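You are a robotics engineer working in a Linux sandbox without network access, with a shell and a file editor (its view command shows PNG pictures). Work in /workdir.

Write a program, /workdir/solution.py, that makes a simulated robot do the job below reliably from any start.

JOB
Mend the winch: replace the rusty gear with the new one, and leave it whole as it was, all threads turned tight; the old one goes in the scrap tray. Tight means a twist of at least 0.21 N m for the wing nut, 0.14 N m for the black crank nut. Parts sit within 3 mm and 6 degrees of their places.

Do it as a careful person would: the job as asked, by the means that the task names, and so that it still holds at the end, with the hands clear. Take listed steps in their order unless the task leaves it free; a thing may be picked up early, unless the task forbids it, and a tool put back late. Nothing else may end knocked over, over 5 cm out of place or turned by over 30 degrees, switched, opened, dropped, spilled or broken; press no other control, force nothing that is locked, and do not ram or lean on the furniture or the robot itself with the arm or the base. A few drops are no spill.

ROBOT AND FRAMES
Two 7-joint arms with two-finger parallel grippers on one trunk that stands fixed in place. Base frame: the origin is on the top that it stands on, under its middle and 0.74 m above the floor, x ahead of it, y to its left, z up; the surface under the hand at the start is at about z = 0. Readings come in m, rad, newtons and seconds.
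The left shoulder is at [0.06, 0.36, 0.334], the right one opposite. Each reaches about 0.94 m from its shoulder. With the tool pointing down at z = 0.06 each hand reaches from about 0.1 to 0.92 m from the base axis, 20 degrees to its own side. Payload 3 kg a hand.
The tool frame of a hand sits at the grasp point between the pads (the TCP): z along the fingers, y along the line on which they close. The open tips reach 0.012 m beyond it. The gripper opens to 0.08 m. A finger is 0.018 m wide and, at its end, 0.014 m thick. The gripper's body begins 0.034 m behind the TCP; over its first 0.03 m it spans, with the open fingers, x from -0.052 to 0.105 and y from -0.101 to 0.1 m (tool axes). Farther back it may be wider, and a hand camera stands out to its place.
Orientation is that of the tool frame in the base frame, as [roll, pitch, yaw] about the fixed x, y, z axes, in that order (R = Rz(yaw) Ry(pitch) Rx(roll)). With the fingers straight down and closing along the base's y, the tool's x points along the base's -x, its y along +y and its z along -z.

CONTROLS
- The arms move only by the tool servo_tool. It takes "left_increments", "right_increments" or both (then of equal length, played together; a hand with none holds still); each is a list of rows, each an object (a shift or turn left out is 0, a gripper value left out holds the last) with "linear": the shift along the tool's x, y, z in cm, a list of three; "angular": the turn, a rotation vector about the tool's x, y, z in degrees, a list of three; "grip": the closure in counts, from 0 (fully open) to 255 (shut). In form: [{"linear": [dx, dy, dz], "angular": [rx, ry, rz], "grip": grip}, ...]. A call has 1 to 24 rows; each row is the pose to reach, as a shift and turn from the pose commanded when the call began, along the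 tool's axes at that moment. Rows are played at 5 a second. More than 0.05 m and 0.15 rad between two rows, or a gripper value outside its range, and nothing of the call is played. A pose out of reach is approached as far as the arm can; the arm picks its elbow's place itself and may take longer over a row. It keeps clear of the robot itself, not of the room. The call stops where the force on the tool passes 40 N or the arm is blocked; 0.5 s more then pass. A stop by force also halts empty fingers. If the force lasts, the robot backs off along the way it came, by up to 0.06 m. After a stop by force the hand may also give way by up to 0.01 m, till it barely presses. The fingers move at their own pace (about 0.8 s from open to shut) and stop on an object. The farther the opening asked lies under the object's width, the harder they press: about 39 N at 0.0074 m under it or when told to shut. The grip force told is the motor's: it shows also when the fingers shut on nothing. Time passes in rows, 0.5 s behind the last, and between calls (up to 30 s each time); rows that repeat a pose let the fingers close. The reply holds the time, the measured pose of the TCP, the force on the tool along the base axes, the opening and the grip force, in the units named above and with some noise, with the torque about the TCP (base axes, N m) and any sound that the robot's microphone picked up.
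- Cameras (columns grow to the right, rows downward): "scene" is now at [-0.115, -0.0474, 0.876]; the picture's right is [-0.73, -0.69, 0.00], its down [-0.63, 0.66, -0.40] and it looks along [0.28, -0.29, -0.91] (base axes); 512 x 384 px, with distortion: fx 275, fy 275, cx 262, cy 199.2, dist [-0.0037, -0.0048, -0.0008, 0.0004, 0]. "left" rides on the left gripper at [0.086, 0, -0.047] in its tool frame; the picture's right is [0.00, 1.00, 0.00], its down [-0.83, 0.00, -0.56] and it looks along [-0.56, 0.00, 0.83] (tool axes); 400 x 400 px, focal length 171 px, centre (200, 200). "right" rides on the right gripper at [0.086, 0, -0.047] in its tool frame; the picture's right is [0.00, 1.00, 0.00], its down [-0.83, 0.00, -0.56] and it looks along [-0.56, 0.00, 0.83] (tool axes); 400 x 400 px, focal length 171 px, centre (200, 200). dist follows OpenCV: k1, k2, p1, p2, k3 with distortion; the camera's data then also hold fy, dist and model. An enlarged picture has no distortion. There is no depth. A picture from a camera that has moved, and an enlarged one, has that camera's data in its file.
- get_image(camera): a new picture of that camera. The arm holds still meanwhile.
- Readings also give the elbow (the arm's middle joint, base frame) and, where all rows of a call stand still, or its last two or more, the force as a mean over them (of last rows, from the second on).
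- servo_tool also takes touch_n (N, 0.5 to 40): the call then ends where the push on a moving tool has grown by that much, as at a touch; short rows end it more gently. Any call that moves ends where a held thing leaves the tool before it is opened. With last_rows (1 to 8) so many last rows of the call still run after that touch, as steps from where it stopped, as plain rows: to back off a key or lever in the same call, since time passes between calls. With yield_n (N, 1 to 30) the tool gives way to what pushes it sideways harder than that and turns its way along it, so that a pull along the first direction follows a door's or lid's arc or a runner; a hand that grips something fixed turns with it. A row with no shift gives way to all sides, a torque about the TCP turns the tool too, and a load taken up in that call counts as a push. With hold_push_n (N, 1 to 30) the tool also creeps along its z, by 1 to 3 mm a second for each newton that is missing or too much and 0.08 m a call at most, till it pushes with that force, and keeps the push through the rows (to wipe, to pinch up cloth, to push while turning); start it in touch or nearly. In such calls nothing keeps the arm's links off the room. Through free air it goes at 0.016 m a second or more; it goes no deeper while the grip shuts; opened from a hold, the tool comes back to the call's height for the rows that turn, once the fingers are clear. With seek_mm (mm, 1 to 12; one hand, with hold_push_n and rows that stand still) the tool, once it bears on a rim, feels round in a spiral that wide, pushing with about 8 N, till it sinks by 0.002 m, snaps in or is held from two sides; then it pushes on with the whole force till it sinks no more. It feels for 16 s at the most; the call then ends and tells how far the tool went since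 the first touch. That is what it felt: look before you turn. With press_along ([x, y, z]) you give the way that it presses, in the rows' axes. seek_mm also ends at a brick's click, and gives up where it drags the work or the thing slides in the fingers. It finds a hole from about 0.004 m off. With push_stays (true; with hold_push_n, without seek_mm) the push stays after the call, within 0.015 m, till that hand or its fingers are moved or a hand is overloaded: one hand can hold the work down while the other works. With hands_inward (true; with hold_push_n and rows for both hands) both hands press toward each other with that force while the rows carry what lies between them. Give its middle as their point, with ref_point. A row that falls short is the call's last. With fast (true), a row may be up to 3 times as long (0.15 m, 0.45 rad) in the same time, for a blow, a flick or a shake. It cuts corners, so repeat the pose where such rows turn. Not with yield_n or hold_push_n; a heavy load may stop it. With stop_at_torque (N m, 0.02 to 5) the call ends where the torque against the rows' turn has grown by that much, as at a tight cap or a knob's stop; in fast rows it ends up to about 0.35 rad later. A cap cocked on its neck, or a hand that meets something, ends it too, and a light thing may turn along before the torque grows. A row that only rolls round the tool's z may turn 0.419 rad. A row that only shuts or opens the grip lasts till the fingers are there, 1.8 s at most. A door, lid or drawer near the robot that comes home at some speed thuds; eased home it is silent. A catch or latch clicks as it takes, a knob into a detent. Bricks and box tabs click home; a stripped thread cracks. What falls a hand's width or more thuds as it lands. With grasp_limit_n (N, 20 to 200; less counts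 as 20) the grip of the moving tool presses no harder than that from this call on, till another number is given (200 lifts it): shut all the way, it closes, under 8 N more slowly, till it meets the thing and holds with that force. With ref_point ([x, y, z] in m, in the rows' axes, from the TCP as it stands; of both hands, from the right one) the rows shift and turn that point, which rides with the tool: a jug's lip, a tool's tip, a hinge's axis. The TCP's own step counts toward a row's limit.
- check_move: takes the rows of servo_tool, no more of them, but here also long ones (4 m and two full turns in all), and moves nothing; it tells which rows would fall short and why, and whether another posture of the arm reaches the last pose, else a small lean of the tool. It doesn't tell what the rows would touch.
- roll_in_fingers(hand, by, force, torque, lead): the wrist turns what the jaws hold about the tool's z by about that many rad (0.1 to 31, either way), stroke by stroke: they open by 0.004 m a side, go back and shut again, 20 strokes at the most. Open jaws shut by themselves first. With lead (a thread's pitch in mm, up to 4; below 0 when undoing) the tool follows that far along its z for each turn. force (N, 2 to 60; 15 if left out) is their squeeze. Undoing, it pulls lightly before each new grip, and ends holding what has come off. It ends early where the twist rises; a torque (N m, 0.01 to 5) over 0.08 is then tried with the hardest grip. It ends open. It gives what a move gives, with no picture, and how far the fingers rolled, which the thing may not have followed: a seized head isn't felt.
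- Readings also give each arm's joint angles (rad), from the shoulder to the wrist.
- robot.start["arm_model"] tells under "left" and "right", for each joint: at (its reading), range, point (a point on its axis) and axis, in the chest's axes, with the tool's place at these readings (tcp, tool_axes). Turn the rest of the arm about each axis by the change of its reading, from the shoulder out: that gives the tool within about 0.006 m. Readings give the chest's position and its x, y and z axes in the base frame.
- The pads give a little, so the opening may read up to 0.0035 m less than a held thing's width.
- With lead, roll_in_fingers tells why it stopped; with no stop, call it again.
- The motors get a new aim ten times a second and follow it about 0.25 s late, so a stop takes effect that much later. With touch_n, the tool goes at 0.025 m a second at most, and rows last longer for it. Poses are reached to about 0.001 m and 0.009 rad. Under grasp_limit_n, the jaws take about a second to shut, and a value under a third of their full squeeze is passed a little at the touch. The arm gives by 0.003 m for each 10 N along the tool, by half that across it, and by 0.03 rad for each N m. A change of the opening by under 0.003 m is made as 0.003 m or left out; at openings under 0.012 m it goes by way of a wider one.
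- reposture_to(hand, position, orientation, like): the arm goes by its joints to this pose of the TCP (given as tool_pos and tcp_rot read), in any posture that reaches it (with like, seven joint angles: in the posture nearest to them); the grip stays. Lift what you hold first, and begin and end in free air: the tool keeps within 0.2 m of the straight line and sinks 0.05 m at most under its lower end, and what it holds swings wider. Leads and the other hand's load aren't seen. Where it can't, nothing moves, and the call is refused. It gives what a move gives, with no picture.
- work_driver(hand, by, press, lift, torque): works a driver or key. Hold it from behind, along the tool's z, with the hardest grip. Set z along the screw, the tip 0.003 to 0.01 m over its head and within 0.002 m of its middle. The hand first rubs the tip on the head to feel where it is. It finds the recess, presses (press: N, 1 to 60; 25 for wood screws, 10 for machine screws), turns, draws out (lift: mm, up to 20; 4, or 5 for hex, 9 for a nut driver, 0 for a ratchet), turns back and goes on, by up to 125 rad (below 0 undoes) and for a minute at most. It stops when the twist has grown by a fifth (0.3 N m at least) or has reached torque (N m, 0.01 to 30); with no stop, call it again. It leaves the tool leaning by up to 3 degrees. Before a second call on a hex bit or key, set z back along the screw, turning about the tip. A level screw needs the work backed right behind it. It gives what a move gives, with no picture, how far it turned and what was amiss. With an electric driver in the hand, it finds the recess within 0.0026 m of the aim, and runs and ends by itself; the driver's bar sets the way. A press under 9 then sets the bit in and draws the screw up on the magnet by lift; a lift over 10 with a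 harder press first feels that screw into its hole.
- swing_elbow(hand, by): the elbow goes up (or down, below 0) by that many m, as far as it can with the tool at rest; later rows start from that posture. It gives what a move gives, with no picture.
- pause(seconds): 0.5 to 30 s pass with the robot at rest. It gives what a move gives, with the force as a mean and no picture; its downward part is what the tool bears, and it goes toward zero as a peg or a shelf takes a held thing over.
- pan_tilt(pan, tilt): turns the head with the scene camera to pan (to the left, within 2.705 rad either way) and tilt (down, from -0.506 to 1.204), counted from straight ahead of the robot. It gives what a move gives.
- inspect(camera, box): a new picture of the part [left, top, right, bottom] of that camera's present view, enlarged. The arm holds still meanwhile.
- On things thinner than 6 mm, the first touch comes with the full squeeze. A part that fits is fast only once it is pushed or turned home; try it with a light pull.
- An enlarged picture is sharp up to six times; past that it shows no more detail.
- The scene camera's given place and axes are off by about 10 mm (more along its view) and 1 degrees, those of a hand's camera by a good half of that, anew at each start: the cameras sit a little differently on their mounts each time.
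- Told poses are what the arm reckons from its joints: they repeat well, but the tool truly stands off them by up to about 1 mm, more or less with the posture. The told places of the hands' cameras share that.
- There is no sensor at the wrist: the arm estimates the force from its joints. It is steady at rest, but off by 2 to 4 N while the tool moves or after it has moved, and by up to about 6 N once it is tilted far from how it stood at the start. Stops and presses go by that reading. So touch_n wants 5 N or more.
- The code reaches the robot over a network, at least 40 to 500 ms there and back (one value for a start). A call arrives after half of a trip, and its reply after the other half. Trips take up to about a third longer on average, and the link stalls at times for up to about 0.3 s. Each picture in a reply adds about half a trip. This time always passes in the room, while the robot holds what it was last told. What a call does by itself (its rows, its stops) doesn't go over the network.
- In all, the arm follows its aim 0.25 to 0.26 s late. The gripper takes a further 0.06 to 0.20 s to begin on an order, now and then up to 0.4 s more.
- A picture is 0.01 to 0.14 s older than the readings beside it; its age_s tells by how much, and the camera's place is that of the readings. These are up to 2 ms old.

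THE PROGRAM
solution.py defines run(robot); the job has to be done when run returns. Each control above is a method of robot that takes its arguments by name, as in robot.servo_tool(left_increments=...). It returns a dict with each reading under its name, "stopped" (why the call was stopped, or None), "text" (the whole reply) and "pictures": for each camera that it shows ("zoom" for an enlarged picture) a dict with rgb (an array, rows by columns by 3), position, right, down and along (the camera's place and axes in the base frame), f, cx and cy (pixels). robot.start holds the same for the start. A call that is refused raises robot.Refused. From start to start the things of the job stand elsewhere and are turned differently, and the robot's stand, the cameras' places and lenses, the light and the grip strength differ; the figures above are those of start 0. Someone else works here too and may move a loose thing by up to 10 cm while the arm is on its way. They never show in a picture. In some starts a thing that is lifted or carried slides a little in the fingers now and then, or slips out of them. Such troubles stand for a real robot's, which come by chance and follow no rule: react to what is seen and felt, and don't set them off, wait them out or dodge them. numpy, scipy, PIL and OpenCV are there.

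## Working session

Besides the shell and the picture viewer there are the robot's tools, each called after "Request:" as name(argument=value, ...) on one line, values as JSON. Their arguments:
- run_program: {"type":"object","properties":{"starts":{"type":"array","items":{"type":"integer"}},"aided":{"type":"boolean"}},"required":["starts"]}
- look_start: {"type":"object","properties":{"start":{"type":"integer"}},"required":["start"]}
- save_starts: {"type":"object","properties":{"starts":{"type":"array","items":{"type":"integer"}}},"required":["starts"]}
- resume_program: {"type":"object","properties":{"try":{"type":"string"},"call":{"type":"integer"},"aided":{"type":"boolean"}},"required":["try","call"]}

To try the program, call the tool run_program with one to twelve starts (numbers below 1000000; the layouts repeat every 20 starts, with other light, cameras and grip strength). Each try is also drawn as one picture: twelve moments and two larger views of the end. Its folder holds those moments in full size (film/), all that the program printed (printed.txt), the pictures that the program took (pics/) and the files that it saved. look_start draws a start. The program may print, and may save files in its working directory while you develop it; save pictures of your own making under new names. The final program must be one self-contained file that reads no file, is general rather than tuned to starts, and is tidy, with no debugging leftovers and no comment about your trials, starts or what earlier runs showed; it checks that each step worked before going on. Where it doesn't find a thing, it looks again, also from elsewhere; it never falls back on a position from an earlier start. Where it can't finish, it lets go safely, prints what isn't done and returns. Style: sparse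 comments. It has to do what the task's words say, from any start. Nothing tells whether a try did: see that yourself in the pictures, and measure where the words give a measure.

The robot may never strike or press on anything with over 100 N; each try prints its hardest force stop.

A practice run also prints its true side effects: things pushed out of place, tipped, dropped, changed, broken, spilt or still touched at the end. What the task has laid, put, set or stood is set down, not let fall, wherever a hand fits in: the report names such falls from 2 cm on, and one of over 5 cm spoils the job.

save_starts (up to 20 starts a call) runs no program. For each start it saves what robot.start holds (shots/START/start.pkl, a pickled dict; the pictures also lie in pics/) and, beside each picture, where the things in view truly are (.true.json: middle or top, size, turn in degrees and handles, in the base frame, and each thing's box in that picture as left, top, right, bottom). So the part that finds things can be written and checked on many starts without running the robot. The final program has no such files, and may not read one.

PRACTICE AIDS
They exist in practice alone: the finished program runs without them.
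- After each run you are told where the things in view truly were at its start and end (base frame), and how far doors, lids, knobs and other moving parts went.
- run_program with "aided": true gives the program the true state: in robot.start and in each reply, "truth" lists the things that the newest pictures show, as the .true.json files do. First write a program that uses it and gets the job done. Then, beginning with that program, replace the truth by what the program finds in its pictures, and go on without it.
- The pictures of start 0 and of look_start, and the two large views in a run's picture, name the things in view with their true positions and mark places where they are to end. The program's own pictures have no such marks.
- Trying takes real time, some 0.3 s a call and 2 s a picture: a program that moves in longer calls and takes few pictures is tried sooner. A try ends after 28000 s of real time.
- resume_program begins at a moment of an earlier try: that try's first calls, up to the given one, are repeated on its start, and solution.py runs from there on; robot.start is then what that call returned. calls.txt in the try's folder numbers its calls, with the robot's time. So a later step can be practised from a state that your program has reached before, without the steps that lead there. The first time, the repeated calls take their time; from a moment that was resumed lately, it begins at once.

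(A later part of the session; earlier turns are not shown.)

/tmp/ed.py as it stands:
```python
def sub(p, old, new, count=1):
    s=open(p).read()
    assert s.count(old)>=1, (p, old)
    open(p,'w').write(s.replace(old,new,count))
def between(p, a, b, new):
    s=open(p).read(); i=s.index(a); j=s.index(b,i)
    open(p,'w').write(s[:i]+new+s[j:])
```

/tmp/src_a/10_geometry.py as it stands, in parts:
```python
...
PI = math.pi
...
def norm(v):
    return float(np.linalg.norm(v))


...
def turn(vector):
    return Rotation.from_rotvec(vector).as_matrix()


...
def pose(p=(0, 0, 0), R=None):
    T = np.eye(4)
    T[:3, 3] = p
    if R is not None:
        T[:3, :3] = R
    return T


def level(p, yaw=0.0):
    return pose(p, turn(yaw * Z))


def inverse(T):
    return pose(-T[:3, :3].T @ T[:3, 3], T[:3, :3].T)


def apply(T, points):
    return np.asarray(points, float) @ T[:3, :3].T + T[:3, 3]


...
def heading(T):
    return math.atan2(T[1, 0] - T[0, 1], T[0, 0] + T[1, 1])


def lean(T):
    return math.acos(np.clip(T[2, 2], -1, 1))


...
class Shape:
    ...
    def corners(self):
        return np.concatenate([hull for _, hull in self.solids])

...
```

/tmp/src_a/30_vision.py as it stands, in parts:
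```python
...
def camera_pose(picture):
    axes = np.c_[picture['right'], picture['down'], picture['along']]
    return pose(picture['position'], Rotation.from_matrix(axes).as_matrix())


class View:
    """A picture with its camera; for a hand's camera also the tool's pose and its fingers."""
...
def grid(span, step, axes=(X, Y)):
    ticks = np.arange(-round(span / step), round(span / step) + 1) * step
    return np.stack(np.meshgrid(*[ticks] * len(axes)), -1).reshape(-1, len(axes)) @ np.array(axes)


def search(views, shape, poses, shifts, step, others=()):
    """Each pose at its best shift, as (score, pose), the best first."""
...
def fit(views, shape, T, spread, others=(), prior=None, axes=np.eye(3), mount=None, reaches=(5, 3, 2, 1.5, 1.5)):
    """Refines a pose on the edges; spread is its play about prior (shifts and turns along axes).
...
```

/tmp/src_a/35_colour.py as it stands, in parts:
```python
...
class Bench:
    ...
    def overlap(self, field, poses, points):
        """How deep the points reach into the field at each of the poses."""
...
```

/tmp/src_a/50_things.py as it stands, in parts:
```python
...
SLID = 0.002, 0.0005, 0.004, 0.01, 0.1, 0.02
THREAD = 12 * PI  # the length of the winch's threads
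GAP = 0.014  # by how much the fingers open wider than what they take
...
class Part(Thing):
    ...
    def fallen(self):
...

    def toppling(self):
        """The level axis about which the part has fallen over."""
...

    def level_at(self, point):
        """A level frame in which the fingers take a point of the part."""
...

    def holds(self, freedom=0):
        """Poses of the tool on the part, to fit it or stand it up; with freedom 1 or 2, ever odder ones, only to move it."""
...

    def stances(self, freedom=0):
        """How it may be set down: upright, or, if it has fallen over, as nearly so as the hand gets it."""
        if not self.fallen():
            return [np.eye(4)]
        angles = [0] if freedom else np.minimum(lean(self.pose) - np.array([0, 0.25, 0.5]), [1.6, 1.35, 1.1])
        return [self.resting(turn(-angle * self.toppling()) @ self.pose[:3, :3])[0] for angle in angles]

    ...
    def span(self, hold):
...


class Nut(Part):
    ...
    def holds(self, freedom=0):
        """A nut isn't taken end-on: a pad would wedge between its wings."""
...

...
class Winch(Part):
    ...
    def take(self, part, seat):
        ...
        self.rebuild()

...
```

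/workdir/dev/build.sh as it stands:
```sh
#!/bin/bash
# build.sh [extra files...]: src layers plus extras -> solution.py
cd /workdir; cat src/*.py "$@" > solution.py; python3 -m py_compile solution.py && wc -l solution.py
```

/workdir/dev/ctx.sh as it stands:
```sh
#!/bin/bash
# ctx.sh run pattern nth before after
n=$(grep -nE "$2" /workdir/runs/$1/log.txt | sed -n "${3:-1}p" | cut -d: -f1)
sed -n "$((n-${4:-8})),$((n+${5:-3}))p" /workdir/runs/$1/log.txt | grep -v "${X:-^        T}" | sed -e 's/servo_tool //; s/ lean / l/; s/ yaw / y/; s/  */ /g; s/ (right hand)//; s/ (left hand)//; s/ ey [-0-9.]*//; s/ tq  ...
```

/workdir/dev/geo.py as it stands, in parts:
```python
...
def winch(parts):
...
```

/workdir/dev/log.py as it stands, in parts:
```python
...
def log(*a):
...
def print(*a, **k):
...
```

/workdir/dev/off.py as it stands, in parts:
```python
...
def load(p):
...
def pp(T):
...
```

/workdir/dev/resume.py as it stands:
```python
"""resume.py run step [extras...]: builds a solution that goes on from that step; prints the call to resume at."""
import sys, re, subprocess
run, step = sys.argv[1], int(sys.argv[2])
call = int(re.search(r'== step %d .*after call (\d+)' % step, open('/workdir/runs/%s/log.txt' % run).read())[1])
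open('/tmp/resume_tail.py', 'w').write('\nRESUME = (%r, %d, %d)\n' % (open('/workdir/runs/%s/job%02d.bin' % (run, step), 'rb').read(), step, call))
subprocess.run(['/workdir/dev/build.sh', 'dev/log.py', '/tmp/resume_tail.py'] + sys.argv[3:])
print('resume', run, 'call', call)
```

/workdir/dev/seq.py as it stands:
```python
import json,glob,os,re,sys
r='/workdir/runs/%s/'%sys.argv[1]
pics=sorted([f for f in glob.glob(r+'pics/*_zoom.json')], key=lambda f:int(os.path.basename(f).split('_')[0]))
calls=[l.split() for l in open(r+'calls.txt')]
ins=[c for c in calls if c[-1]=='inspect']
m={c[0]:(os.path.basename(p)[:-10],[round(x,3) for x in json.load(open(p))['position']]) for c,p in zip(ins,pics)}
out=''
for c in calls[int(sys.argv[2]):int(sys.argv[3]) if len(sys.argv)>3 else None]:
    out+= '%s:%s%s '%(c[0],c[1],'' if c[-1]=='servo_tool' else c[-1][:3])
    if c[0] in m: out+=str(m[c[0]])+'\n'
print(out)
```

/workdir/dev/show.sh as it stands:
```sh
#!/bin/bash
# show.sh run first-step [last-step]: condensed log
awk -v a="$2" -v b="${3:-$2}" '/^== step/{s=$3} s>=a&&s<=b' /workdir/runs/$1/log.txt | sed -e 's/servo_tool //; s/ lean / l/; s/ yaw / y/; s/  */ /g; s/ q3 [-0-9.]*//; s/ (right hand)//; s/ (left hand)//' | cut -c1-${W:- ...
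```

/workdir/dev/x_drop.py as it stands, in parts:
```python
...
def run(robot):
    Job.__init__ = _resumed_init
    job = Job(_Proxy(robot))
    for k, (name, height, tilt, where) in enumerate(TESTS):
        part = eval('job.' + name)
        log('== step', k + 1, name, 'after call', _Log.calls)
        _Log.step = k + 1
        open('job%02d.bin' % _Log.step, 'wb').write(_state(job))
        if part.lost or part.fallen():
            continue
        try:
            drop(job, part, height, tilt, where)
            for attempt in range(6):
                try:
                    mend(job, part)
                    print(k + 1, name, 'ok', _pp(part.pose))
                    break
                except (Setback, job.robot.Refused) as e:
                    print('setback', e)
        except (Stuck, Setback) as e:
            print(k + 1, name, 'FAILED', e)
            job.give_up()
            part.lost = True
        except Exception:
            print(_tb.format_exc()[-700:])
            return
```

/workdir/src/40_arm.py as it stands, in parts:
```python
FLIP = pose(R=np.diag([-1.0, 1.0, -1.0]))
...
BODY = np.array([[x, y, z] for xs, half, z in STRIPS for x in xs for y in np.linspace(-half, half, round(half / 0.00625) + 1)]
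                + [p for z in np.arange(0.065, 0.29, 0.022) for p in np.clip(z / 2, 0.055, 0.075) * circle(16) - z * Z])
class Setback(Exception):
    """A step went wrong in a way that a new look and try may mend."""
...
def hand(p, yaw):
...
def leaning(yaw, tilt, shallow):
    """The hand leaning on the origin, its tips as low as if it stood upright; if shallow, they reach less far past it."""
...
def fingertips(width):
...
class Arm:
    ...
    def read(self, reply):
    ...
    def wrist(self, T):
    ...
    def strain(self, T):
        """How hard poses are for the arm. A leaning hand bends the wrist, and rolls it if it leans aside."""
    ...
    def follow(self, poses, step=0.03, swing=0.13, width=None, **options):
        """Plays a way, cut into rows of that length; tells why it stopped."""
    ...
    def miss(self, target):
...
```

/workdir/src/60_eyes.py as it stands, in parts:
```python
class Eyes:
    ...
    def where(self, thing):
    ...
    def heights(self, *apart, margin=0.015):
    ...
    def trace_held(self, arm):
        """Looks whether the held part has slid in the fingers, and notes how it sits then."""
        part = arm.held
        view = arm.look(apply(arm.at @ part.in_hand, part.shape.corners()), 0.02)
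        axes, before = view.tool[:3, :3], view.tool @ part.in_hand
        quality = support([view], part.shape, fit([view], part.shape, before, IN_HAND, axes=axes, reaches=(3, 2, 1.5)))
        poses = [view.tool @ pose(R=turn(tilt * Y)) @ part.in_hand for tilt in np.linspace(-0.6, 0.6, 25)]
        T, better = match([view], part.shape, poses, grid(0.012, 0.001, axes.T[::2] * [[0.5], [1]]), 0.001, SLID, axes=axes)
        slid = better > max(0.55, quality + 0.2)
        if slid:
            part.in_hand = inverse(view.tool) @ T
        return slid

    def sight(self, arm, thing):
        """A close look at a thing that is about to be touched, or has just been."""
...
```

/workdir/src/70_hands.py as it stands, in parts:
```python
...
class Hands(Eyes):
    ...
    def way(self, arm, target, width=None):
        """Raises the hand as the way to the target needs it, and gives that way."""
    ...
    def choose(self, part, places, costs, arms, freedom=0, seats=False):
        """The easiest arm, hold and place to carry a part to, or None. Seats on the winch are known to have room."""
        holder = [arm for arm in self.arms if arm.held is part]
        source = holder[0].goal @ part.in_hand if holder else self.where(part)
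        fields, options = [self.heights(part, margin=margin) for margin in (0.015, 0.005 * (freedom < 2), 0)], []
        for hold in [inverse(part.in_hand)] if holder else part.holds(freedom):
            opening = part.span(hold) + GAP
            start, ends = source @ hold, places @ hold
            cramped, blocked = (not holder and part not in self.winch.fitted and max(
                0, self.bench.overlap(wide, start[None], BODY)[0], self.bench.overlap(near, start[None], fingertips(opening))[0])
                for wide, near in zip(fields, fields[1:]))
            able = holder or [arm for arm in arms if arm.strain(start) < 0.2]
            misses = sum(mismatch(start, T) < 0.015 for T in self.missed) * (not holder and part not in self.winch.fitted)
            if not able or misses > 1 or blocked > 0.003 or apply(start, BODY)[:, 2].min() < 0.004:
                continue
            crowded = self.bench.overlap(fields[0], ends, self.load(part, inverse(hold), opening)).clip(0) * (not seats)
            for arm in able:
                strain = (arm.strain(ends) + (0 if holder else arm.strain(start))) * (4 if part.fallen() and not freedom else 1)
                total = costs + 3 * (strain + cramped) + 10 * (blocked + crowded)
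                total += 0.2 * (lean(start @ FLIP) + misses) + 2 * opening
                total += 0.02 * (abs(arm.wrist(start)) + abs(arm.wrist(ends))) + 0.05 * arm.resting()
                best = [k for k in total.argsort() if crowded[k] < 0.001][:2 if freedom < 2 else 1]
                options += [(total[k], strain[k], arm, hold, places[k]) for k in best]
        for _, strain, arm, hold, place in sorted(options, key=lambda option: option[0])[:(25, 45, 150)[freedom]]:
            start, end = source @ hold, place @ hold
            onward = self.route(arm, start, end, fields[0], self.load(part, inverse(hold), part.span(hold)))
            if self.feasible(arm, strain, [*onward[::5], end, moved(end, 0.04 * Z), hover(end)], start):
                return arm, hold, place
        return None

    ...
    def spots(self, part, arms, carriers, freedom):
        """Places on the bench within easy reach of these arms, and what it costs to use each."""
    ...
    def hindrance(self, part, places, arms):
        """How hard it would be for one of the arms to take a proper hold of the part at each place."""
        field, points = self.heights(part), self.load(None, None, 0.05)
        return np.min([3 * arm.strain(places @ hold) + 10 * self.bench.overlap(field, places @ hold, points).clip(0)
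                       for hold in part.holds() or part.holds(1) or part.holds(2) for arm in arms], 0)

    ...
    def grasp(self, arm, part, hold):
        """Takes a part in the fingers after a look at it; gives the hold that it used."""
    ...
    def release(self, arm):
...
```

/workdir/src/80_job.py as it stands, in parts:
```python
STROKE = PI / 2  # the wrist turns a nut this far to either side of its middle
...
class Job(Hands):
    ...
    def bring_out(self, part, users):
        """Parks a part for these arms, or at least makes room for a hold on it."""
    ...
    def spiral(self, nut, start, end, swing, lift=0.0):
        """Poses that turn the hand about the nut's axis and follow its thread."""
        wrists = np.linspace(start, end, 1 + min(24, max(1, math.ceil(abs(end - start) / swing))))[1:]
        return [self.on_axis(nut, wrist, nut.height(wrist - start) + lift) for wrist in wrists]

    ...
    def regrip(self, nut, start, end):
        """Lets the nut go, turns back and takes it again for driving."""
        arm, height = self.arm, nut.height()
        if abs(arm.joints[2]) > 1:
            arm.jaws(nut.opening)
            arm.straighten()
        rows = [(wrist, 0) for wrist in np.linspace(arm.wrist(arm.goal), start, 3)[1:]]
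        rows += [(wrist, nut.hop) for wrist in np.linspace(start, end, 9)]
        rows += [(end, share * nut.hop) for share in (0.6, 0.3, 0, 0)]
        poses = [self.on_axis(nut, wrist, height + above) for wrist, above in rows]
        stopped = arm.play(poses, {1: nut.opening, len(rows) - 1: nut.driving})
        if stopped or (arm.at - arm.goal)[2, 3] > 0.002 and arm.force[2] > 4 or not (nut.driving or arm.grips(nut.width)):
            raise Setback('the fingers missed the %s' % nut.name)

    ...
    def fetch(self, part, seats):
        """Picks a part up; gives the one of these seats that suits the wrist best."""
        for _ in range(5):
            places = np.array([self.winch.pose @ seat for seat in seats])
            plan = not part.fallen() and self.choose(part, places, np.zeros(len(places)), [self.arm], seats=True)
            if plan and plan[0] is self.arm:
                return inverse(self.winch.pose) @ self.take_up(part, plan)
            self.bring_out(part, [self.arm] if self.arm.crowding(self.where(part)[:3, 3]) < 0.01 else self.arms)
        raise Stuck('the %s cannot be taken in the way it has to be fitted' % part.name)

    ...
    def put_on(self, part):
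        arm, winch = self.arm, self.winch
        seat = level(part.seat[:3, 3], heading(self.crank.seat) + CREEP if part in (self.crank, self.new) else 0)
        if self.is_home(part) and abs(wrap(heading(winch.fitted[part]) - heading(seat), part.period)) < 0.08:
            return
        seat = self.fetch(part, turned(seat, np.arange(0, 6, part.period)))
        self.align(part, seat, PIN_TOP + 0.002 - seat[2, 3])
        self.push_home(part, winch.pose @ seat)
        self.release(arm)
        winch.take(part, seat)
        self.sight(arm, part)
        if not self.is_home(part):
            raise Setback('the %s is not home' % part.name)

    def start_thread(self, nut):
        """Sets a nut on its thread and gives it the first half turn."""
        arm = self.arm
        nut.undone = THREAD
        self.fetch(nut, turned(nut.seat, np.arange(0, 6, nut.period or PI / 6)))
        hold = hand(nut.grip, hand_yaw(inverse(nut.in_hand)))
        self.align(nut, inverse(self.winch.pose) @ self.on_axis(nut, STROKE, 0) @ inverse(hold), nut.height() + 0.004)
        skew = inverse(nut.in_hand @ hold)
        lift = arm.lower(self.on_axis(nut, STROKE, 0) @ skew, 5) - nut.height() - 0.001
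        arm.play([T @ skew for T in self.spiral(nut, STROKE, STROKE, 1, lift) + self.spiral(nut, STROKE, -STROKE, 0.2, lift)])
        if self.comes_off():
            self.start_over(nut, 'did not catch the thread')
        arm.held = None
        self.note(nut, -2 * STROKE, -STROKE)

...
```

```bash
cd /workdir && awk '/== step 7/{p=1} /== step 8/{p=0} p' runs/091_start338/log.txt | awk '/slipped/{p=1} p' | grep -E "^   >|plan|T wing|STOP|second|hold|check_move" | cut -c1-200 | head -30;  awk '/== step 12/{p=1} p' runs/091_start338/log.txt | head -24 | cut -c1-230; W=150 dev/show.sh 091_start338 6 | grep -E "plan|check"
```

```text
   > recover
   > find wing nut
   > on_seat right wing nut
   > guesses right wing nut 0.1200
        T wing nut [0.268, -0.602, 0.007] y-117.0 t90 z-0.005 & [0.35, -0.66, 0.01] y0.0 t0 z0.0
   > on_seat right wing nut
   > second_look right wing nut  
     second 0.78 [276.9 -605.7 7.4] yaw -136.8 lean 90.2
   > park wing nut  
   > choose wing nut    
     plan None
   > choose wing nut    
     plan ('right', '[-2.1 5.2 12.0] yaw 109.7 lean 90.2', '[99.7 -725.5 7.4] yaw 103.2 lean 90.2')
   > grasp right wing nut 
   > lift right wing nut
   > set_down right 
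   > trace_held right
        T wing nut [0.108, -0.72, 0.035] y124.0 t90 z0.022 & [0.35, -0.66, 0.01] y0.0 t0 z0.0
     hold [-2.0 5.0 12.2] yaw 109.7 lean 89.9 slid False change [ 0. -0. -0.] [0. 0. 0.] world [100.0 -725.2 35.0] yaw 103.3 lean 90.4
  #328 servo_tool right=11 touch=6 t677 [110.9 -718.9 12.8] yaw -146.8 lean 0.5 f[ 0. -1.  1.] tq 0.06 w 30.8 q3 -0.10 q7 0.61 q2 0.37 ey -0.54 STOP row 10 (right hand): touch; line
        T wing nut [0.108, -0.72, 0.007] y124.0 t90 z-0.005 & [0.35, -0.66, 0.01] y0.0 t0 z0.0
== step 12 screw_on wing nut after call 629
   > start_thread wing nut
   > park wing nut  
   > choose wing nut    
     plan None
   > choose wing nut    
     plan ('right', '[-2.1 5.2 11.9] yaw 110.0 lean 90.7', '[100.3 -727.6 7.5] yaw 104.3 lean 90.7')
   > grasp right wing nut 
  #630 servo_tool right=2 t1091 [220.3 80.4 134.4] yaw 46.6 lean 4.8 f[ 1.  0. -1.] tq -0.03 w 65.8 q3 0.42 q7 0.58 q2 0.12 ey -0.26
  #631 servo_tool right=6 t1092 [214.8 -80.0 134.7] yaw 27.5 lean 3.6 f[ 1. -1.  1.] tq -0.04 w 65.8 q3 0.36 q7 0.48 q2 -0.27 ey -0.35
  #632 servo_tool right=10 t1095 [358.8 -244.9 256.6] yaw -22.8 lean 2.3 f[ 0.  1. -0.] tq -0.10 w 65.8 q3 0.13 q7 0.72 q2 -0.66 ey -0.38
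  #633 servo_tool right=24 t1100 [294.0 -577.5 151.8] yaw -93.0 lean 1.6 f[2. 0. 1.] tq -0.04 w 65.8 q3 -0.26 q7 1.04 q2 -0.33 ey -0.36
  #634 servo_tool right=5 t1102 [201.2 -647.2 134.7] yaw -117.7 lean 1.0 f[ 2. -1.  2.] tq 0.00 w 65.8 q3 -0.40 q7 1.13 q2 -0.27 ey -0.38
  #635 servo_tool right=5 t1104 [110.9 -718.6 134.5] yaw -146.0 lean 0.2 f[2. 2. 0.] tq -0.14 w 43.8 q3 -0.53 q7 1.23 q2 -0.14 ey -0.40
  #637 inspect camer=right box=[165, 139, 239, 213]
     match n298 [101.0 -725.4 7.6] yaw 103.9 lean 90.5 q 0.90 (0.2s)
  #638 servo_tool right=1 t1106 [111.2 -718.3 134.6] yaw -145.8 lean 0.3 f[1. 1. 1.] tq -0.13 w 43.8 q3 -0.52 q7 1.24 q2 -0.15 ey -0.40
  #639 servo_tool right=13 touch=12 t1110 [110.8 -719.1 37.9] yaw -145.8 lean 0.3 f[ 2. -1.  1.] tq -0.05 w 43.8 q3 -0.24 q7 0.68 q2 0.27 ey -0.51
  #641 inspect camer=right box=[141, 179, 269, 307]
     match n298 [101.2 -725.5 7.3] yaw 104.2 lean 90.6 q 0.86 (0.2s)
  #642 servo_tool right=1 t1113 [111.2 -718.8 37.7] yaw -146.3 lean 0.4 f[1. 0. 2.] tq -0.04 w 43.8 q3 -0.27 q7 0.71 q2 0.27 ey -0.51
  #643 servo_tool right=8 touch=8 t1115 [111.0 -719.6 13.6] yaw -146.4 lean 0.4 f[1. 0. 3.] tq -0.12 w 43.8 q3 -0.12 q7 0.62 q2 0.36 ey -0.54
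  #644 servo_tool right=1 t1116 [111.1 -719.6 13.6] yaw -146.3 lean 0.4 f[1. 0. 3.] tq -0.12 w 30.8 q3 -0.12 q7 0.62 q2 0.36 ey -0.54
   > lift right wing nut
 #203 check_move right=22 every row is in reach
 plan ('right', '[0.0 0.0 24.0] y0.0 l0.0', '[350.0 -660.0 0.0] yaw 0.0 lean 0.0')
```

```bash
cd /workdir && cat >> dev/off.py <<'E'
def state(run, step):
    import io, zlib
    class U(pickle.Unpickler):
        def persistent_load(self, n):
            return globals()[n]
    job = U(io.BytesIO(zlib.decompress(open('/workdir/runs/%s/job%02d.bin' % (run, step), 'rb').read()))).load()
    job.make_way = lambda *a: None
    for arm in job.arms:
        arm.reaches = lambda poses: True
    return job
E
cat > /tmp/t4.py <<'E'
exec(open('/workdir/dev/off.py').read())
job=state('091_start338',12)
part=[w for w in job.wings if w.fallen()][0]
print(pp(part.pose), part.toppling())
fields=[job.heights(part, margin=m) for m in (0.015,0.005,0)]
print(len(part.holds()), len(part.holds(1)))
for yaw,tilt in [(0, 0.78), (PI, -0.5)]:
    hold=part.level_at(part.waist*Z) @ leaning(yaw,tilt,False)
    print(apply(inverse(hold), part.shape.corners())[:, 2].min(), part.span(hold), hold[2,1])
for hold in part.holds():
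    start=part.pose@hold
    print(pp(start@FLIP), job.arm.strain(start), apply(start,BODY)[:,2].min(), [job.bench.overlap(f,start[None],BODY) for f in fields], [job.bench.overlap(f,start[None],fingertips(part.span(hold)+GAP)) for f in fields])
    places,costs=job.spots(part,[job.arm],job.arms,0)
    ends=places@hold
    cr=job.bench.overlap(fields[0], ends, job.load(part, inverse(hold), part.span(hold)+GAP)).clip(0)
    st=job.arm.strain(ends)
    print(len(places),(cr<.001).sum(), ((cr<.001)&(st<.05)).sum(), apply(ends[0],BODY)[:,2].min())
E
python3 /tmp/t4.py
```

```text
[101.1 -725.7 7.5] yaw 104.3 lean 90.7 [-0.563  0.826  0.   ]
2 10
-0.003353095506458308 0.03119999999999981 5.863943700151762e-17
-0.0015163655144611772 0.030799999999999814 -1.8109485339456663e-16
[111.0 -718.9 15.9] yaw 34.3 lean 44.7 0.09865587820157715 0.008445036607844937 [array([-0.009]), array([-0.009]), array([-0.009])] [array([-0.002]), array([-0.002]), array([-0.002])]
9000 700 293 -0.031037099749365027
[111.1 -719.1 15.8] yaw -145.7 lean 28.6 0.19561749098764297 0.007150676468814695 [array([0.027]), array([-0.008]), array([-0.008])] [array([-0.002]), array([-0.002]), array([-0.002])]
9000 453 88 -0.015243909488190478
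```

```bash
cd /workdir && awk '/== step 10/{p=1} p' runs/091_start337/log.txt | grep -E "^==|T (winch crank|new gear|winch frame)|twist [0-9-]|STOP" | cut -c1-150 | awk '/step 1[23]/{s=1} /step 14/{s=0} !s || /T new|T winch fr|==/' | head -90
```

```text
== step 10 put_on new gear after call 333
        T new gear [0.428, -0.031, 0.061] y134.0 t0 z0.018
        T new gear [0.318, 0.117, 0.177] y110.0 t0 z0.134
  #352 servo_tool right=24 touch=6 t694 [318.3 117.9 185.2] yaw 80.0 lean 0.4 f[ 1. -2. -0.] tq 0.11 w 16.8 q3 -0.35 q7 -0.40 q2 0.20 ey -0.23 STOP ro
        T new gear [0.318, 0.118, 0.143] y110.0 t0 z0.1
  #355 servo_tool right=22 touch=6 t704 [318.1 116.9 124.9] yaw 79.9 lean 0.1 f[-1. -1. -2.] tq -0.09 w 16.8 q3 -0.29 q7 -0.44 q2 0.33 ey -0.19 STOP r
        T new gear [0.318, 0.117, 0.083] y110.0 t1 z0.039
  #358 servo_tool right=10 touch=6 t708 [318.1 116.6 97.9] yaw 83.3 lean 0.2 f[ 1. -1. -0.] tq 0.10 w 16.8 q3 -0.25 q7 -0.52 q2 0.39 ey -0.18 STOP row
        T new gear [0.318, 0.116, 0.056] y113.0 t0 z0.012
        T new gear [0.318, 0.116, 0.056] y110.0 t0 z0.012
== step 11 put_on cover plate after call 363
  #388 servo_tool right=18 touch=6 t755 [300.6 173.4 69.6] yaw 107.0 lean 0.1 f[-0. -1.  1.] tq 0.10 w 51.8 q3 -0.31 q7 -0.93 q2 0.56 ey -0.13 STOP ro
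== step 12 screw_on wing nut after call 392
== step 13 screw_on wing nut after call 469
        T new gear [0.317, 0.116, 0.056] y110.0 t0 z0.012
        T new gear [0.317, 0.116, 0.056] y109.0 t0 z0.012
== step 14 put_on crank after call 611
        T winch crank [0.351, 0.126, 0.155] y-78.0 t5 z0.13
  #636 servo_tool right=9 touch=6 t1183 [318.3 114.3 118.9] yaw 109.2 lean 4.0 f[-0. -1.  0.] tq 0.18 w 32.2 q3 -0.44 q7 -1.13 q2 0.35 ey -0.18 STOP r
        T winch crank [0.352, 0.123, 0.123] y-78.0 t0 z0.099
  #639 servo_tool right=6 touch=6 t1190 [317.5 114.2 119.1] yaw 109.3 lean 4.0 f[ 1. -1.  2.] tq 0.14 w 32.2 q3 -0.42 q7 -1.12 q2 0.34 ey -0.19 STOP r
        T new gear [0.317, 0.116, 0.056] y108.0 t0 z0.012
        T winch crank [0.351, 0.123, 0.123] y-79.0 t0 z0.099
  #642 servo_tool right=7 touch=6 t1193 [317.6 114.5 118.9] yaw 112.4 lean 4.0 f[ 0. -0.  2.] tq 0.09 w 32.2 q3 -0.41 q7 -1.18 q2 0.34 ey -0.19 STOP r
        T winch crank [0.35, 0.125, 0.123] y-76.0 t1 z0.098
  #645 servo_tool right=4 touch=6 t1202 [317.7 114.6 102.8] yaw 112.7 lean 4.0 f[ 0. -2.  2.] tq 0.11 w 32.2 q3 -0.37 q7 -1.20 q2 0.38 ey -0.18 STOP r
        T new gear [0.317, 0.116, 0.056] y104.0 t0 z0.012
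        T winch crank [0.351, 0.125, 0.107] y-76.0 t1 z0.083
        T new gear [0.317, 0.116, 0.056] y101.0 t1 z0.012
        T winch crank [0.352, 0.123, 0.105] y-79.0 t4 z0.078
== step 15 screw_on black nut after call 650
  #672 servo_tool right=4 touch=5 t1239 [316.6 116.2 122.9] yaw -163.4 lean 0.2 f[1. 1. 2.] tq 0.26 w 29.1 q3 0.22 q7 -2.26 q2 0.33 ey -0.21 STOP row 
     twist 0.28 at 10
     twist 0.23 at 7
     twist 0.11 at 5
     twist 0.17 at 2
     twist 0.25 at -1
     twist 0.33 at -4
     twist 0.31 at -7
     twist 0.16 at -10
     twist 0.15 at -13
     twist 0.10 at -15
     twist 0.37 at -18
     twist 0.43 at -21
== step 16 put_back after call 757
        T winch frame [0.309, 0.143, 0.055] y-73.0 t0 z0.0
        T new gear [0.317, 0.116, 0.056] y101.0 t0 z0.012
        T winch crank [0.351, 0.122, 0.106] y-80.0 t2 z0.08
        T winch frame [0.298, 0.176, 0.055] y-73.0 t0 z0.0
        T new gear [0.306, 0.148, 0.056] y102.0 t0 z0.012
        T winch crank [0.34, 0.154, 0.106] y-79.0 t2 z0.08
== step 17 make_way after call 781
```

```bash
cd /workdir && W=170 X=NOTHING dev/ctx.sh 091_start337 '== step 14' 1 0 42 | grep -v inspect; grep -h "slid True" runs/0[6-9]*/log.txt | wc -l
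```

```text
== step 14 put_on crank after call 611
 > choose crank 
 plan ('right', '[0.0 0.0 18.5] y180.0 l0.0', '[317.7 117.1 83.5] yaw -70.2 lean 0.0')
 > grasp right crank 
 #612 right=1 t1148 [330.8 71.4 134.5] y86.8 l0.1 f[ 1. -0. -1.] w 21.0 q3 -0.58 q2 0.27
 #613 right=3 t1149 [345.8 8.9 134.7] y82.1 l0.1 f[ 0. -0. 0.] w 21.0 q3 -0.64 q2 0.15
 #614 right=3 t1150 [361.3 -54.6 135.1] y75.9 l0.3 f[ 1. -1. 0.] w 21.0 q3 -0.72 q2 0.04
 #615 right=3 t1152 [375.6 -117.6 135.2] y68.6 l0.1 f[1. 0. 0.] w 21.0 q3 -0.78 q2 -0.05
 #616 right=3 t1153 [391.3 -180.6 134.7] y60.3 l0.1 f[1. 0. 1.] w 45.1 q3 -0.90 q2 -0.14
 T wing nut [0.287, 0.217, 0.067] y-7.0 t0 z0.058
 match n440 [391.0 -180.0 -0.0] y-119.8 l0.0 q 0.80 (0.4s)
 #619 right=1 t1156 [391.0 -180.0 134.8] y60.4 l0.1 f[1. 0. 1.] w 45.1 q3 -0.90 q2 -0.14
 #620 right=12 touch=12 t1160 [391.1 -180.1 43.4] y60.3 l0.1 f[ 0. -2. 0.] w 45.1 q3 -0.50 q2 0.30
 match n440 [391.0 -180.3 0.0] y-119.1 l0.0 q 0.80 (0.5s)
 #623 right=1 t1162 [391.0 -180.0 43.2] y60.9 l0.1 f[ 0. -2. 0.] w 45.1 q3 -0.49 q2 0.30
 #624 right=8 touch=8 t1165 [390.8 -180.6 18.5] y60.8 l0.1 f[ 1. -1. 2.] w 45.1 q3 -0.33 q2 0.39
 #625 right=1 t1166 [390.7 -180.6 18.5] y60.9 l0.1 f[ 1. -1. 2.] w 32.5 q3 -0.33 q2 0.39
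 > lift right crank
 #626 right=4 touch=12 t1168 [390.2 -180.4 37.0] y60.9 l0.1 f[ 1. -1. -0.] w 32.5 q3 -0.44 q2 0.33
 > align crank 0.0275
 #627 right=20 t1172 [317.8 116.6 151.9] y109.5 l0.3 f[ 1. -0. -0.] w 32.2 q3 -0.53 q2 0.30
 SLID? winch crank [1.7 0.1 0.5] tilt 5 vs 0.2
 T winch crank [0.351, 0.126, 0.155] y-78.0 t5 z0.13
 T wing nut [0.287, 0.217, 0.067] y-7.0 t0 z0.058 & [0.331, 0.071, 0.067] y-64.0 t0 z0.058
 match n2462 [308.9 144.2 -0.0] y-73.4 l0.0 q 0.74 (1.0s)
 #630 right=1 t1175 [317.9 116.2 151.8] y109.5 l0.3 f[ 1. -0. -0.] w 32.2 q3 -0.53 q2 0.30
 SLID? winch crank [2.2 0.4 1.4] tilt 5 vs 0.2
 > trace_held right
 nominal q 0.41 [317.9 116.5 133.2] y-70.5 l0.2
 match n440 [317.5 117.2 131.1] y-70.5 l4.2 q 0.63 (0.3s)
 hold [2.6 0.0 20.6] y180.0 l4.0 slid True change [-2.03 0.03 2.2 ] [ 0. 4.1 -0.02] world [317.5 117.2 131.1] yaw -70.5 lean 4.3
 #633 right=1 t1178 [318.4 113.4 154.5] y109.3 l4.1 f[ 0. -0. -1.] w 32.2 q3 -0.50 q2 0.26
 SLID? winch crank [ 4.6 -0. -1.3] tilt 0 vs 0.1
 #634 right=4 touch=6 t1180 [317.8 114.1 141.2] y109.3 l4.0 f[ 1. -0. 0.] w 32.2 q3 -0.47 q2 0.30
 SLID? winch crank [ 4.1 0.3 -1.6] tilt 0 vs 0.1
 #635 right=3 touch=6 t1181 [318.6 113.9 131.4] y109.2 l4.0 f[ 1. -0. 1.] w 32.2 q3 -0.46 q2 0.32
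 SLID? winch crank [ 4.9 0.3 -1.4] tilt 0 vs 0.1
 > push_home crank 
 #636 right=9 touch=6 t1183 [318.3 114.3 118.9] y109.2 l4.0 f[-0. -1. 0.] w 32.2 q3 -0.44 q2 0.35 STOP row 5: touch; line
60
```

```bash
cd /workdir && python3 dev/seq.py 091_start337 616 634; grep -n "T winch crank" runs/091_start337/log.txt | head -8; for r in runs/091_*; do echo $r $(awk '/== step 14/{p=1} /== step 15/{p=0} p' $r/log.txt | grep -E "T winch crank|nominal" | head -3 | sed 's/  */ /g; s/T winch crank//; s/lean.*//' | tr '\n' ';'); done | cut -c1-220
```

```text
617:1154.1pau 618:1154.2ins ('676', [0.349, -0.255, 0.182])
619:1155.6 620:1159.9 621:1161.0pau 622:1161.2ins ('680', [0.349, -0.255, 0.091])
623:1162.5 624:1164.8 625:1166.1 626:1167.6 627:1172.3 628:1173.5pau 629:1173.6ins ('687', [0.347, 0.036, 0.2])
630:1175.4 631:1176.6pau 632:1176.8ins ('690', [0.347, 0.036, 0.2])
633:1178.0 634:1179.5 
6:        T winch crank [0.339, 0.161, 0.106] y-73.0 t2 z0.08
77:        T winch crank [0.351, 0.127, 0.106] y-73.0 t2 z0.08
162:        T winch crank [0.352, 0.128, 0.105] y-72.0 t4 z0.078
213:        T winch crank [0.421, -0.198, 0.05] y-120.0 t3 z0.023
222:        T winch crank [0.421, -0.197, 0.024] y-120.0 t0 z0.0
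226:        T winch crank [0.421, -0.198, 0.024] y-120.0 t0 z0.0
908:        T winch crank [0.351, 0.126, 0.155] y-78.0 t5 z0.13
927:        T winch crank [0.352, 0.123, 0.123] y-78.0 t0 z0.099
runs/091_start328 [0.347, -0.24, 0.156] y-93.0 t0 z0.132; nominal q 0.76 [312.6 -237.7 132.3] yaw -93.2 ; [0.346, -0.24, 0.107] y-93.0 t0 z0.083;
runs/091_start337 [0.351, 0.126, 0.155] y-78.0 t5 z0.13; nominal q 0.41 [317.9 116.5 133.2] yaw -70.5 ; [0.352, 0.123, 0.123] y-78.0 t0 z0.099;
runs/091_start338
runs/091_start340 [0.215, 0.03, 0.024] y-126.0 t0 z0.0; [0.275, -0.141, 0.157] y-134.0 t0 z0.133; nominal q 0.91 [249.9 -117.3 132.9] yaw -133.9 ;
runs/091_start341 [0.292, -0.174, 0.157] y-56.0 t0 z0.133; [0.293, -0.174, 0.157] y-56.0 t0 z0.133; nominal q 0.77 [265.0 -193.8 133.0] yaw -55.7 ;
runs/091_start342 [0.39, -0.316, 0.157] y-79.0 t0 z0.133; nominal q 0.77 [356.2 -322.1 132.6] yaw -79.5 ; [0.39, -0.315, 0.107] y-79.0 t0 z0.083;
runs/091_start343 [0.374, 0.145, 0.157] y-32.0 t0 z0.133; nominal q 0.75 [356.2 116.2 133.2] yaw -32.3 ; [0.374, 0.146, 0.123] y-32.0 t0 z0.098;
runs/091_start344 [0.5, -0.238, 0.042] y-120.0 t0 z0.018; [0.241, 0.031, 0.158] y-94.0 t0 z0.134; [0.24, 0.029, 0.158] y-94.0 t0 z0.133;
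runs/091_start345 [0.369, 0.165, 0.157] y-93.0 t0 z0.132; [0.369, 0.165, 0.157] y-93.0 t0 z0.133; nominal q 0.84 [334.0 166.5 132.6] yaw -92.5 ;
runs/091_start346 [0.311, -0.166, 0.157] y-113.0 t0 z0.133; [0.31, -0.167, 0.156] y-113.0 t0 z0.132; nominal q 0.84 [278.3 -153.5 132.5] yaw -113.6 ;
runs/091_start347
runs/091_start349 [0.407, 0.329, 0.041] y-30.0 t0 z0.017; [0.325, 0.072, 0.157] y-80.0 t0 z0.133; [0.325, 0.071, 0.157] y-80.0 t0 z0.133;
```

```bash
cd /workdir && python3 - <<'E'
import glob,re
rows=[]
for f in sorted(glob.glob('runs/0[7-9]*/log.txt')):
    L=open(f).read().split('\n'); step=''
    for i,l in enumerate(L):
        if l.startswith('== step'): step=' '.join(l.split()[3:-3])
        if 'slid True' in l:
            m=re.search(r'change \[(.*?)\] \[(.*?)\]',l)
            q=[re.search(r'q (\d\.\d+)',x)[1] for x in L[i-2:i] if re.search(r'q (\d\.\d+)',x)]
            nxt=[x for x in L[i+1:i+3] if 'SLID' in x]
            rows.append('%s %s | %s | %s | %s %s'%(f[5:17],step[:22],' '.join('%.0f'%float(v) for v in m[1].split()),'%.0f'%float(m[2].split()[1]),'>'.join(q), re.sub(r'.*\[','[',nxt[0]).replace('  ',' ') if nxt else ''))
print('\n'.join(rows))
E
```

```text
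070_start262 take_off wing nut | -0 0 2 | 1 | 0.27>0.78 
070_start262 take_off cover plate | 1 0 1 | -5 | 0.26>0.88 
070_start262 put_on cover plate | 1 0 1 | -5 | 0.30>0.87 
070_start271 screw_on wing nut | -4 0 4 | 3 | 0.29>0.74 [ 2.9 -0.2 -2.5] tilt 3 vs 0.2
070_start271 screw_on wing nut | 3 -0 -1 | -7 | 0.41>0.66 
070_start271 put_on crank | -2 0 2 | 32 | 0.56>0.83 [ -6.1 -1.6 -18.9] tilt 90 vs 90.4
070_start271 put_on crank | -3 -0 4 | -2 | 0.30>0.76 [ 1.2 1. -1.7] tilt 12 vs 14.6
070_start279 put_on crank | -1 0 2 | 3 | 0.26>0.76 
074_start291 screw_on wing nut | 1 0 2 | 0 | 0.38>0.71 
075_start265 put_on cover plate | 1 0 1 | -5 | 0.26>0.78 
079_start294 take_off crank | -1 0 4 | -4 | 0.32>0.68 
079_start294 scrap | 1 -0 3 | -1 | 0.37>0.71 
079_start296 take_off cover plate | 1 0 0 | -0 | 0.64>0.91 
079_start299 take_off wing nut | -1 0 -1 | 0 | 0.27>0.85 
079_start301 take_off wing nut | -1 -0 3 | 3 | 0.33>0.81 
079_start302 put_on crank | -2 0 -2 | 4 | 0.17>0.75 
079_start302 put_on crank | -0 -0 2 | 4 | 0.45>0.71 
080_start298 take_off cover plate | 1 -0 -0 | 1 | 0.57>0.85 
086_start328 put_on cover plate | -0 -0 1 | 3 | 0.22>0.85 
086_start337 put_on cover plate | 1 0 1 | -4 | 0.32>0.79 
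086_start338 take_off crank | -0 0 3 | -1 | 0.35>0.77 
086_start338 take_off wing nut | -1 -0 4 | 7 | 0.29>0.74 
086_start338 take_off cover plate | 1 0 0 | -0 | 0.54>0.89 
086_start338 put_on new gear | 0 -0 4 | -1 | 0.33>0.74 
086_start338 put_on cover plate | -0 -0 1 | 6 | 0.33>0.87 
086_start338 put_on crank | -0 0 2 | 2 | 0.25>0.68 
091_start328 take_off wing nut | -0 -0 3 | 1 | 0.32>0.77 
091_start328 scrap | 1 -0 2 | -0 | 0.38>0.67 
091_start328 put_on cover plate | -0 -0 0 | 3 | 0.21>0.83 
091_start328 screw_on wing nut | 1 -0 5 | -4 | 0.29>0.72 
091_start337 take_off cover plate | 0 -0 1 | -4 | 0.35>0.83 
091_start337 put_on crank | -2 0 2 | 4 | 0.41>0.63 [ 4.6 -0. -1.3] tilt 0 vs 0.1
091_start338 put_on cover plate | -0 -0 1 | 5 | 0.22>0.88 
091_start340 take_off wing nut | 1 -0 0 | 0 | 0.28>0.78 
091_start340 scrap | 1 0 3 | -0 | 0.32>0.72 
091_start340 put_on new gear | -3 -0 0 | 0 | 0.30>0.67 
091_start341 take_off cover plate | 2 0 -0 | -0 | 0.59>0.90 
091_start342 screw_on wing nut | -1 -0 2 | 1 | 0.36>0.73 
091_start343 take_off cover plate | 1 0 0 | -3 | 0.34>0.82 
091_start346 scrap | 1 -0 2 | -0 | 0.39>0.65 
091_start346 put_on new gear | 0 -0 3 | -0 | 0.36>0.72 
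091_start346 screw_on wing nut | 0 0 2 | -0 | 0.33>0.80 
091_start346 screw_on wing nut | -2 -0 3 | 3 | 0.38>0.72 
091_start347 screw_on wing nut | 1 0 3 | -17 | 0.23>0.61 [ 2.8 0.1 -1.9] tilt 4 vs 13.9
```

```bash
cd /workdir && python3 - <<'E'
exec(open('/tmp/ed.py').read())
E_='src/60_eyes.py'
between(E_,"        poses = [view.tool @ pose(R=turn(tilt * Y))","        if slid:",'''        shifts, found = grid(0.012, 0.001, axes.T[::2] * [[0.5], [1]]), [(0, before)]
        for turns, handicap in SLIDES if quality < 0.75 else ():
            poses = [view.tool @ pose(R=turn(vector)) @ part.in_hand for vector in turns]
            T, better = match([view], part.shape, poses, shifts, 0.001, SLID, axes=axes)
            found.append((better - handicap, T))
        better, T = max(found, key=lambda entry: entry[0])
        slid = better > max(0.55, quality + 0.2)
''')
sub('src/50_things.py',"THREAD = 12 * PI","""# The turns that a part may have made between the fingers, and how much better than a small tilt each has to fit.
SLIDES = (grid(0.15, 0.05, [Y]), 0), (grid(0.16, 0.04, (Y, Z)), 0.05), (grid(0.6, 0.05, [Y]), 0.1)
THREAD = 12 * PI""")
sub('src/50_things.py',"    def stances(self",'''    def fits_from(self, hold):
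        """Tells whether a hold is near enough to a proper one for fitting the part."""
        return lean(hold @ FLIP) < 0.25 and norm(hold[:3, 3] - self.grip) < 0.009

    def stances(self''')
H='src/70_hands.py'
sub(H,'''            if not able or misses > 1 or blocked > 0.003 or apply(start, BODY)[:, 2].min() < 0.004:
''','''            unfit = seats and not part.fits_from(hold)
            if not able or unfit or misses > 1 or blocked > 0.003 or apply(start, BODY)[:, 2].min() < 0.004:
''')
sub(H,'''        field, points = self.heights(part), self.load(None, None, 0.05)
        return np.min([3 * arm.strain(places @ hold) +''','''        field, points, weight = self.heights(part), self.load(None, None, 0.05), 12 if part.fallen() else 3
        return np.min([weight * arm.strain(places @ hold) +''')
J='src/80_job.py'
sub(J,'''        wrists = np.linspace(start, end, 1 + min(24, max(1, math.ceil(abs(end - start) / swing))))[1:]
''','''        wrists = np.linspace(start, end, 1 + min(23, math.ceil(abs(end - start) / swing)))
''')
sub(J,"self.spiral(nut, STROKE, STROKE, 1, lift) + self.spiral(nut, STROKE, -STROKE, 0.2, lift)","self.spiral(nut, STROKE, -STROKE, 0.14, lift)")
sub(J,"np.linspace(arm.wrist(arm.goal), start, 3)[1:]]","np.linspace(arm.wrist(arm.goal), start, 3)]")
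sub(J,"{1: nut.opening, len","{2: nut.opening, len")
sub(J,'''        for _ in range(5):
            places = np.array([self.winch.pose @ seat for seat in seats])
''','''        for attempt in range(6):
            places = np.array([self.winch.pose @ seat for seat in seats])
''')
sub(J,'''            self.bring_out(part, [self.arm] if''','''            self.shunned += [self.where(part)] * (attempt > 1)
            self.bring_out(part, [self.arm] if''')
sub(J,'''            raise Setback('the %s is not home' % part.name)
''','''            raise Setback('the %s is not home' % part.name)
        if part is self.crank and abs(heading(inverse(seat) @ winch.fitted[part])) > 0.04:
            self.turn_home(part, seat)

    def turn_home(self, part, seat):
        """Turns a fitted part on its pin until it points the right way."""
        arm = self.arm
        hold = self.grasp(arm, part, min(part.holds(), key=lambda hold: arm.miss(self.where(part) @ hold)))
        arm.follow([self.winch.pose @ seat @ hold], swing=0.03)
        self.release(arm)
        self.winch.take(part, seat)
        self.sight(arm, part)
''')
E
cat > /tmp/t5.py <<'E'
exec(open('/workdir/dev/off.py').read())
def test(run, step, name, pic, at, width, hold):
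    job=state(run,step); arm=job.arm; part=eval('job.'+name)
    d=json.load(open('/workdir/runs/%s/pics/%d_zoom.json'%(run,pic))); d['rgb']=np.array(Image.open('/workdir/runs/%s/pics/%d_zoom.png'%(run,pic)).convert('RGB'))
    v=View(d,arm.mount,width,np.array(at)); arm.at=v.tool; arm.held=part; part.in_hand=inverse(hold); arm.look=lambda *a:v
    global match
    m=match
    def mm(*a,**k):
        r=m(*a,**k); print('   ',pp(r[0]),'%.2f'%r[1]); return r
    match=mm
    t=time.time(); print(job.trace_held(arm), pp(arm.at@part.in_hand), time.time()-t); match=m
test('091_start337',14,'crank',690,[.3179,.1162,.1518],.0322,hand([0,0,.0185],PI))
E
python3 /tmp/t5.py; python3 dev/seq.py 091_start347 519 537
```

```text
    [317.4 117.7 130.8] yaw -70.5 lean 4.0 0.62
    [317.6 117.0 131.3] yaw -77.5 lean 4.2 0.86
    [317.4 117.7 130.8] yaw -70.5 lean 4.0 0.62
True [317.6 117.0 131.3] yaw -77.5 lean 4.2 0.9543871879577637
520:1097.2 521:1100.0 522:1101.5pau 523:1101.8ins ('579', [0.446, 0.263, 0.138])
524:1103.4 525:1104.4 526:1105.9 527:1106.9 528:1108.6 529:1109.0che 530:1110.2swi 531:1114.7 532:1116.1pau 533:1116.5ins ('590', [0.333, 0.029, 0.23])
534:1118.3 535:1119.7pau 536:1120.1ins ('593', [0.333, 0.029, 0.229])
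537:1123.6 
```

```bash
cd /workdir && cat >> /tmp/t5.py <<'E'
job=state('091_start347',13)
d=json.load(open('/workdir/runs/091_start347/pics/579_zoom.json'))
tool=camera_pose(d)@inverse(job.arm.mount.told)
test('091_start347',13,'wings[1]',579,[.4255,.2836,.0451],.013,inverse(level([.4297,.2796,.0277],math.radians(120)))@tool)
E
python3 /tmp/t5.py; awk 'length>130' src/*.py; dev/build.sh dev/log.py; python3 dev/resume.py 091_start338 12
```

```text
    [317.4 117.7 130.8] yaw -70.5 lean 4.0 0.62
    [317.6 117.0 131.3] yaw -77.5 lean 4.2 0.86
    [317.4 117.7 130.8] yaw -70.5 lean 4.0 0.62
True [317.6 117.0 131.3] yaw -77.5 lean 4.2 0.8859529495239258
    [428.6 280.2 24.5] yaw 120.0 lean 7.2 0.51
    [428.9 281.0 24.8] yaw 114.9 lean 11.0 0.59
    [428.6 280.2 24.5] yaw 120.0 lean 7.2 0.51
False [430.4 278.1 28.4] yaw 120.0 lean 0.0 0.7122182846069336
2278 solution.py
2280 solution.py
resume 091_start338 call 629
```

Request:
resume_program(try="091_start338", call=629, aided=true)

```text
start 338: the program ran to its end; ended at 1849 s after 413 calls; force stops 0; side effects: none; picture: runs/092_start338/film.png
truly, at the start (base frame, m): winch frame middle [0.121, -0.142, 0.055], turned -10.0 degrees; new gear middle [0.236, -0.359, 0.044], turned 143.0 degrees; winch cover plate middle [0.121, -0.142, 0.06], turned -10.0 degrees; winch crank middle [0.156, -0.113, 0.106], turned -10.0 degrees; wing nut middle [0.047, -0.128, 0.067], turned -10.0 degrees; wing nut middle [0.196, -0.156, 0.067], turned -10.0 degrees; black crank nut middle [0.15, -0.147, 0.108], turned -10.0 degrees; rusty gear middle [0.15, -0.147, 0.056], turned -10.0 degrees; winch scrap top [0.181, -0.545, 0.004], turned -83.0 degrees; oil can middle [0.48, 0.13, 0.093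], turned -75.0 degrees; leaflet middle [0.413, -0.246, 0.133], turned -95.0 degrees; scrap tray middle [0.181, -0.545, 0.018], turned -83.0 degrees
truly, at the end (base frame, m): winch frame middle [0.116, -0.14, 0.055], turned -11.0 degrees; new gear middle [0.144, -0.146, 0.056], turned -70.0 degrees; winch cover plate middle [0.117, -0.14, 0.06], turned -11.0 degrees; winch crank middle [0.151, -0.112, 0.106], turned -11.0 degrees; wing nut middle [0.041, -0.126, 0.067], turned -66.0 degrees; wing nut middle [0.19, -0.155, 0.067], turned 111.0 degrees; black crank nut middle [0.144, -0.146, 0.108], turned -6.0 degrees; rusty gear middle [0.198, -0.563, 0.048], turned 38.0 degrees; winch scrap top [0.181, -0.544, 0.004], turned -82.0 degrees; scrap tray middle [0.181, -0.544, 0.018], turned -82.0 degrees; wire brush middle [0.47, -0.77, 0.02], turned -98.0 degrees; oil can middle [0.48, 0.13, 0.093], turned -75.0 degrees
Trying again: the wing nut is stuck
The wing nut is tight: 0.44 N m.
The wing nut is tight: 0.60 N m.
The black nut is tight: 0.43 N m.
The winch is mended.
steps 17
```

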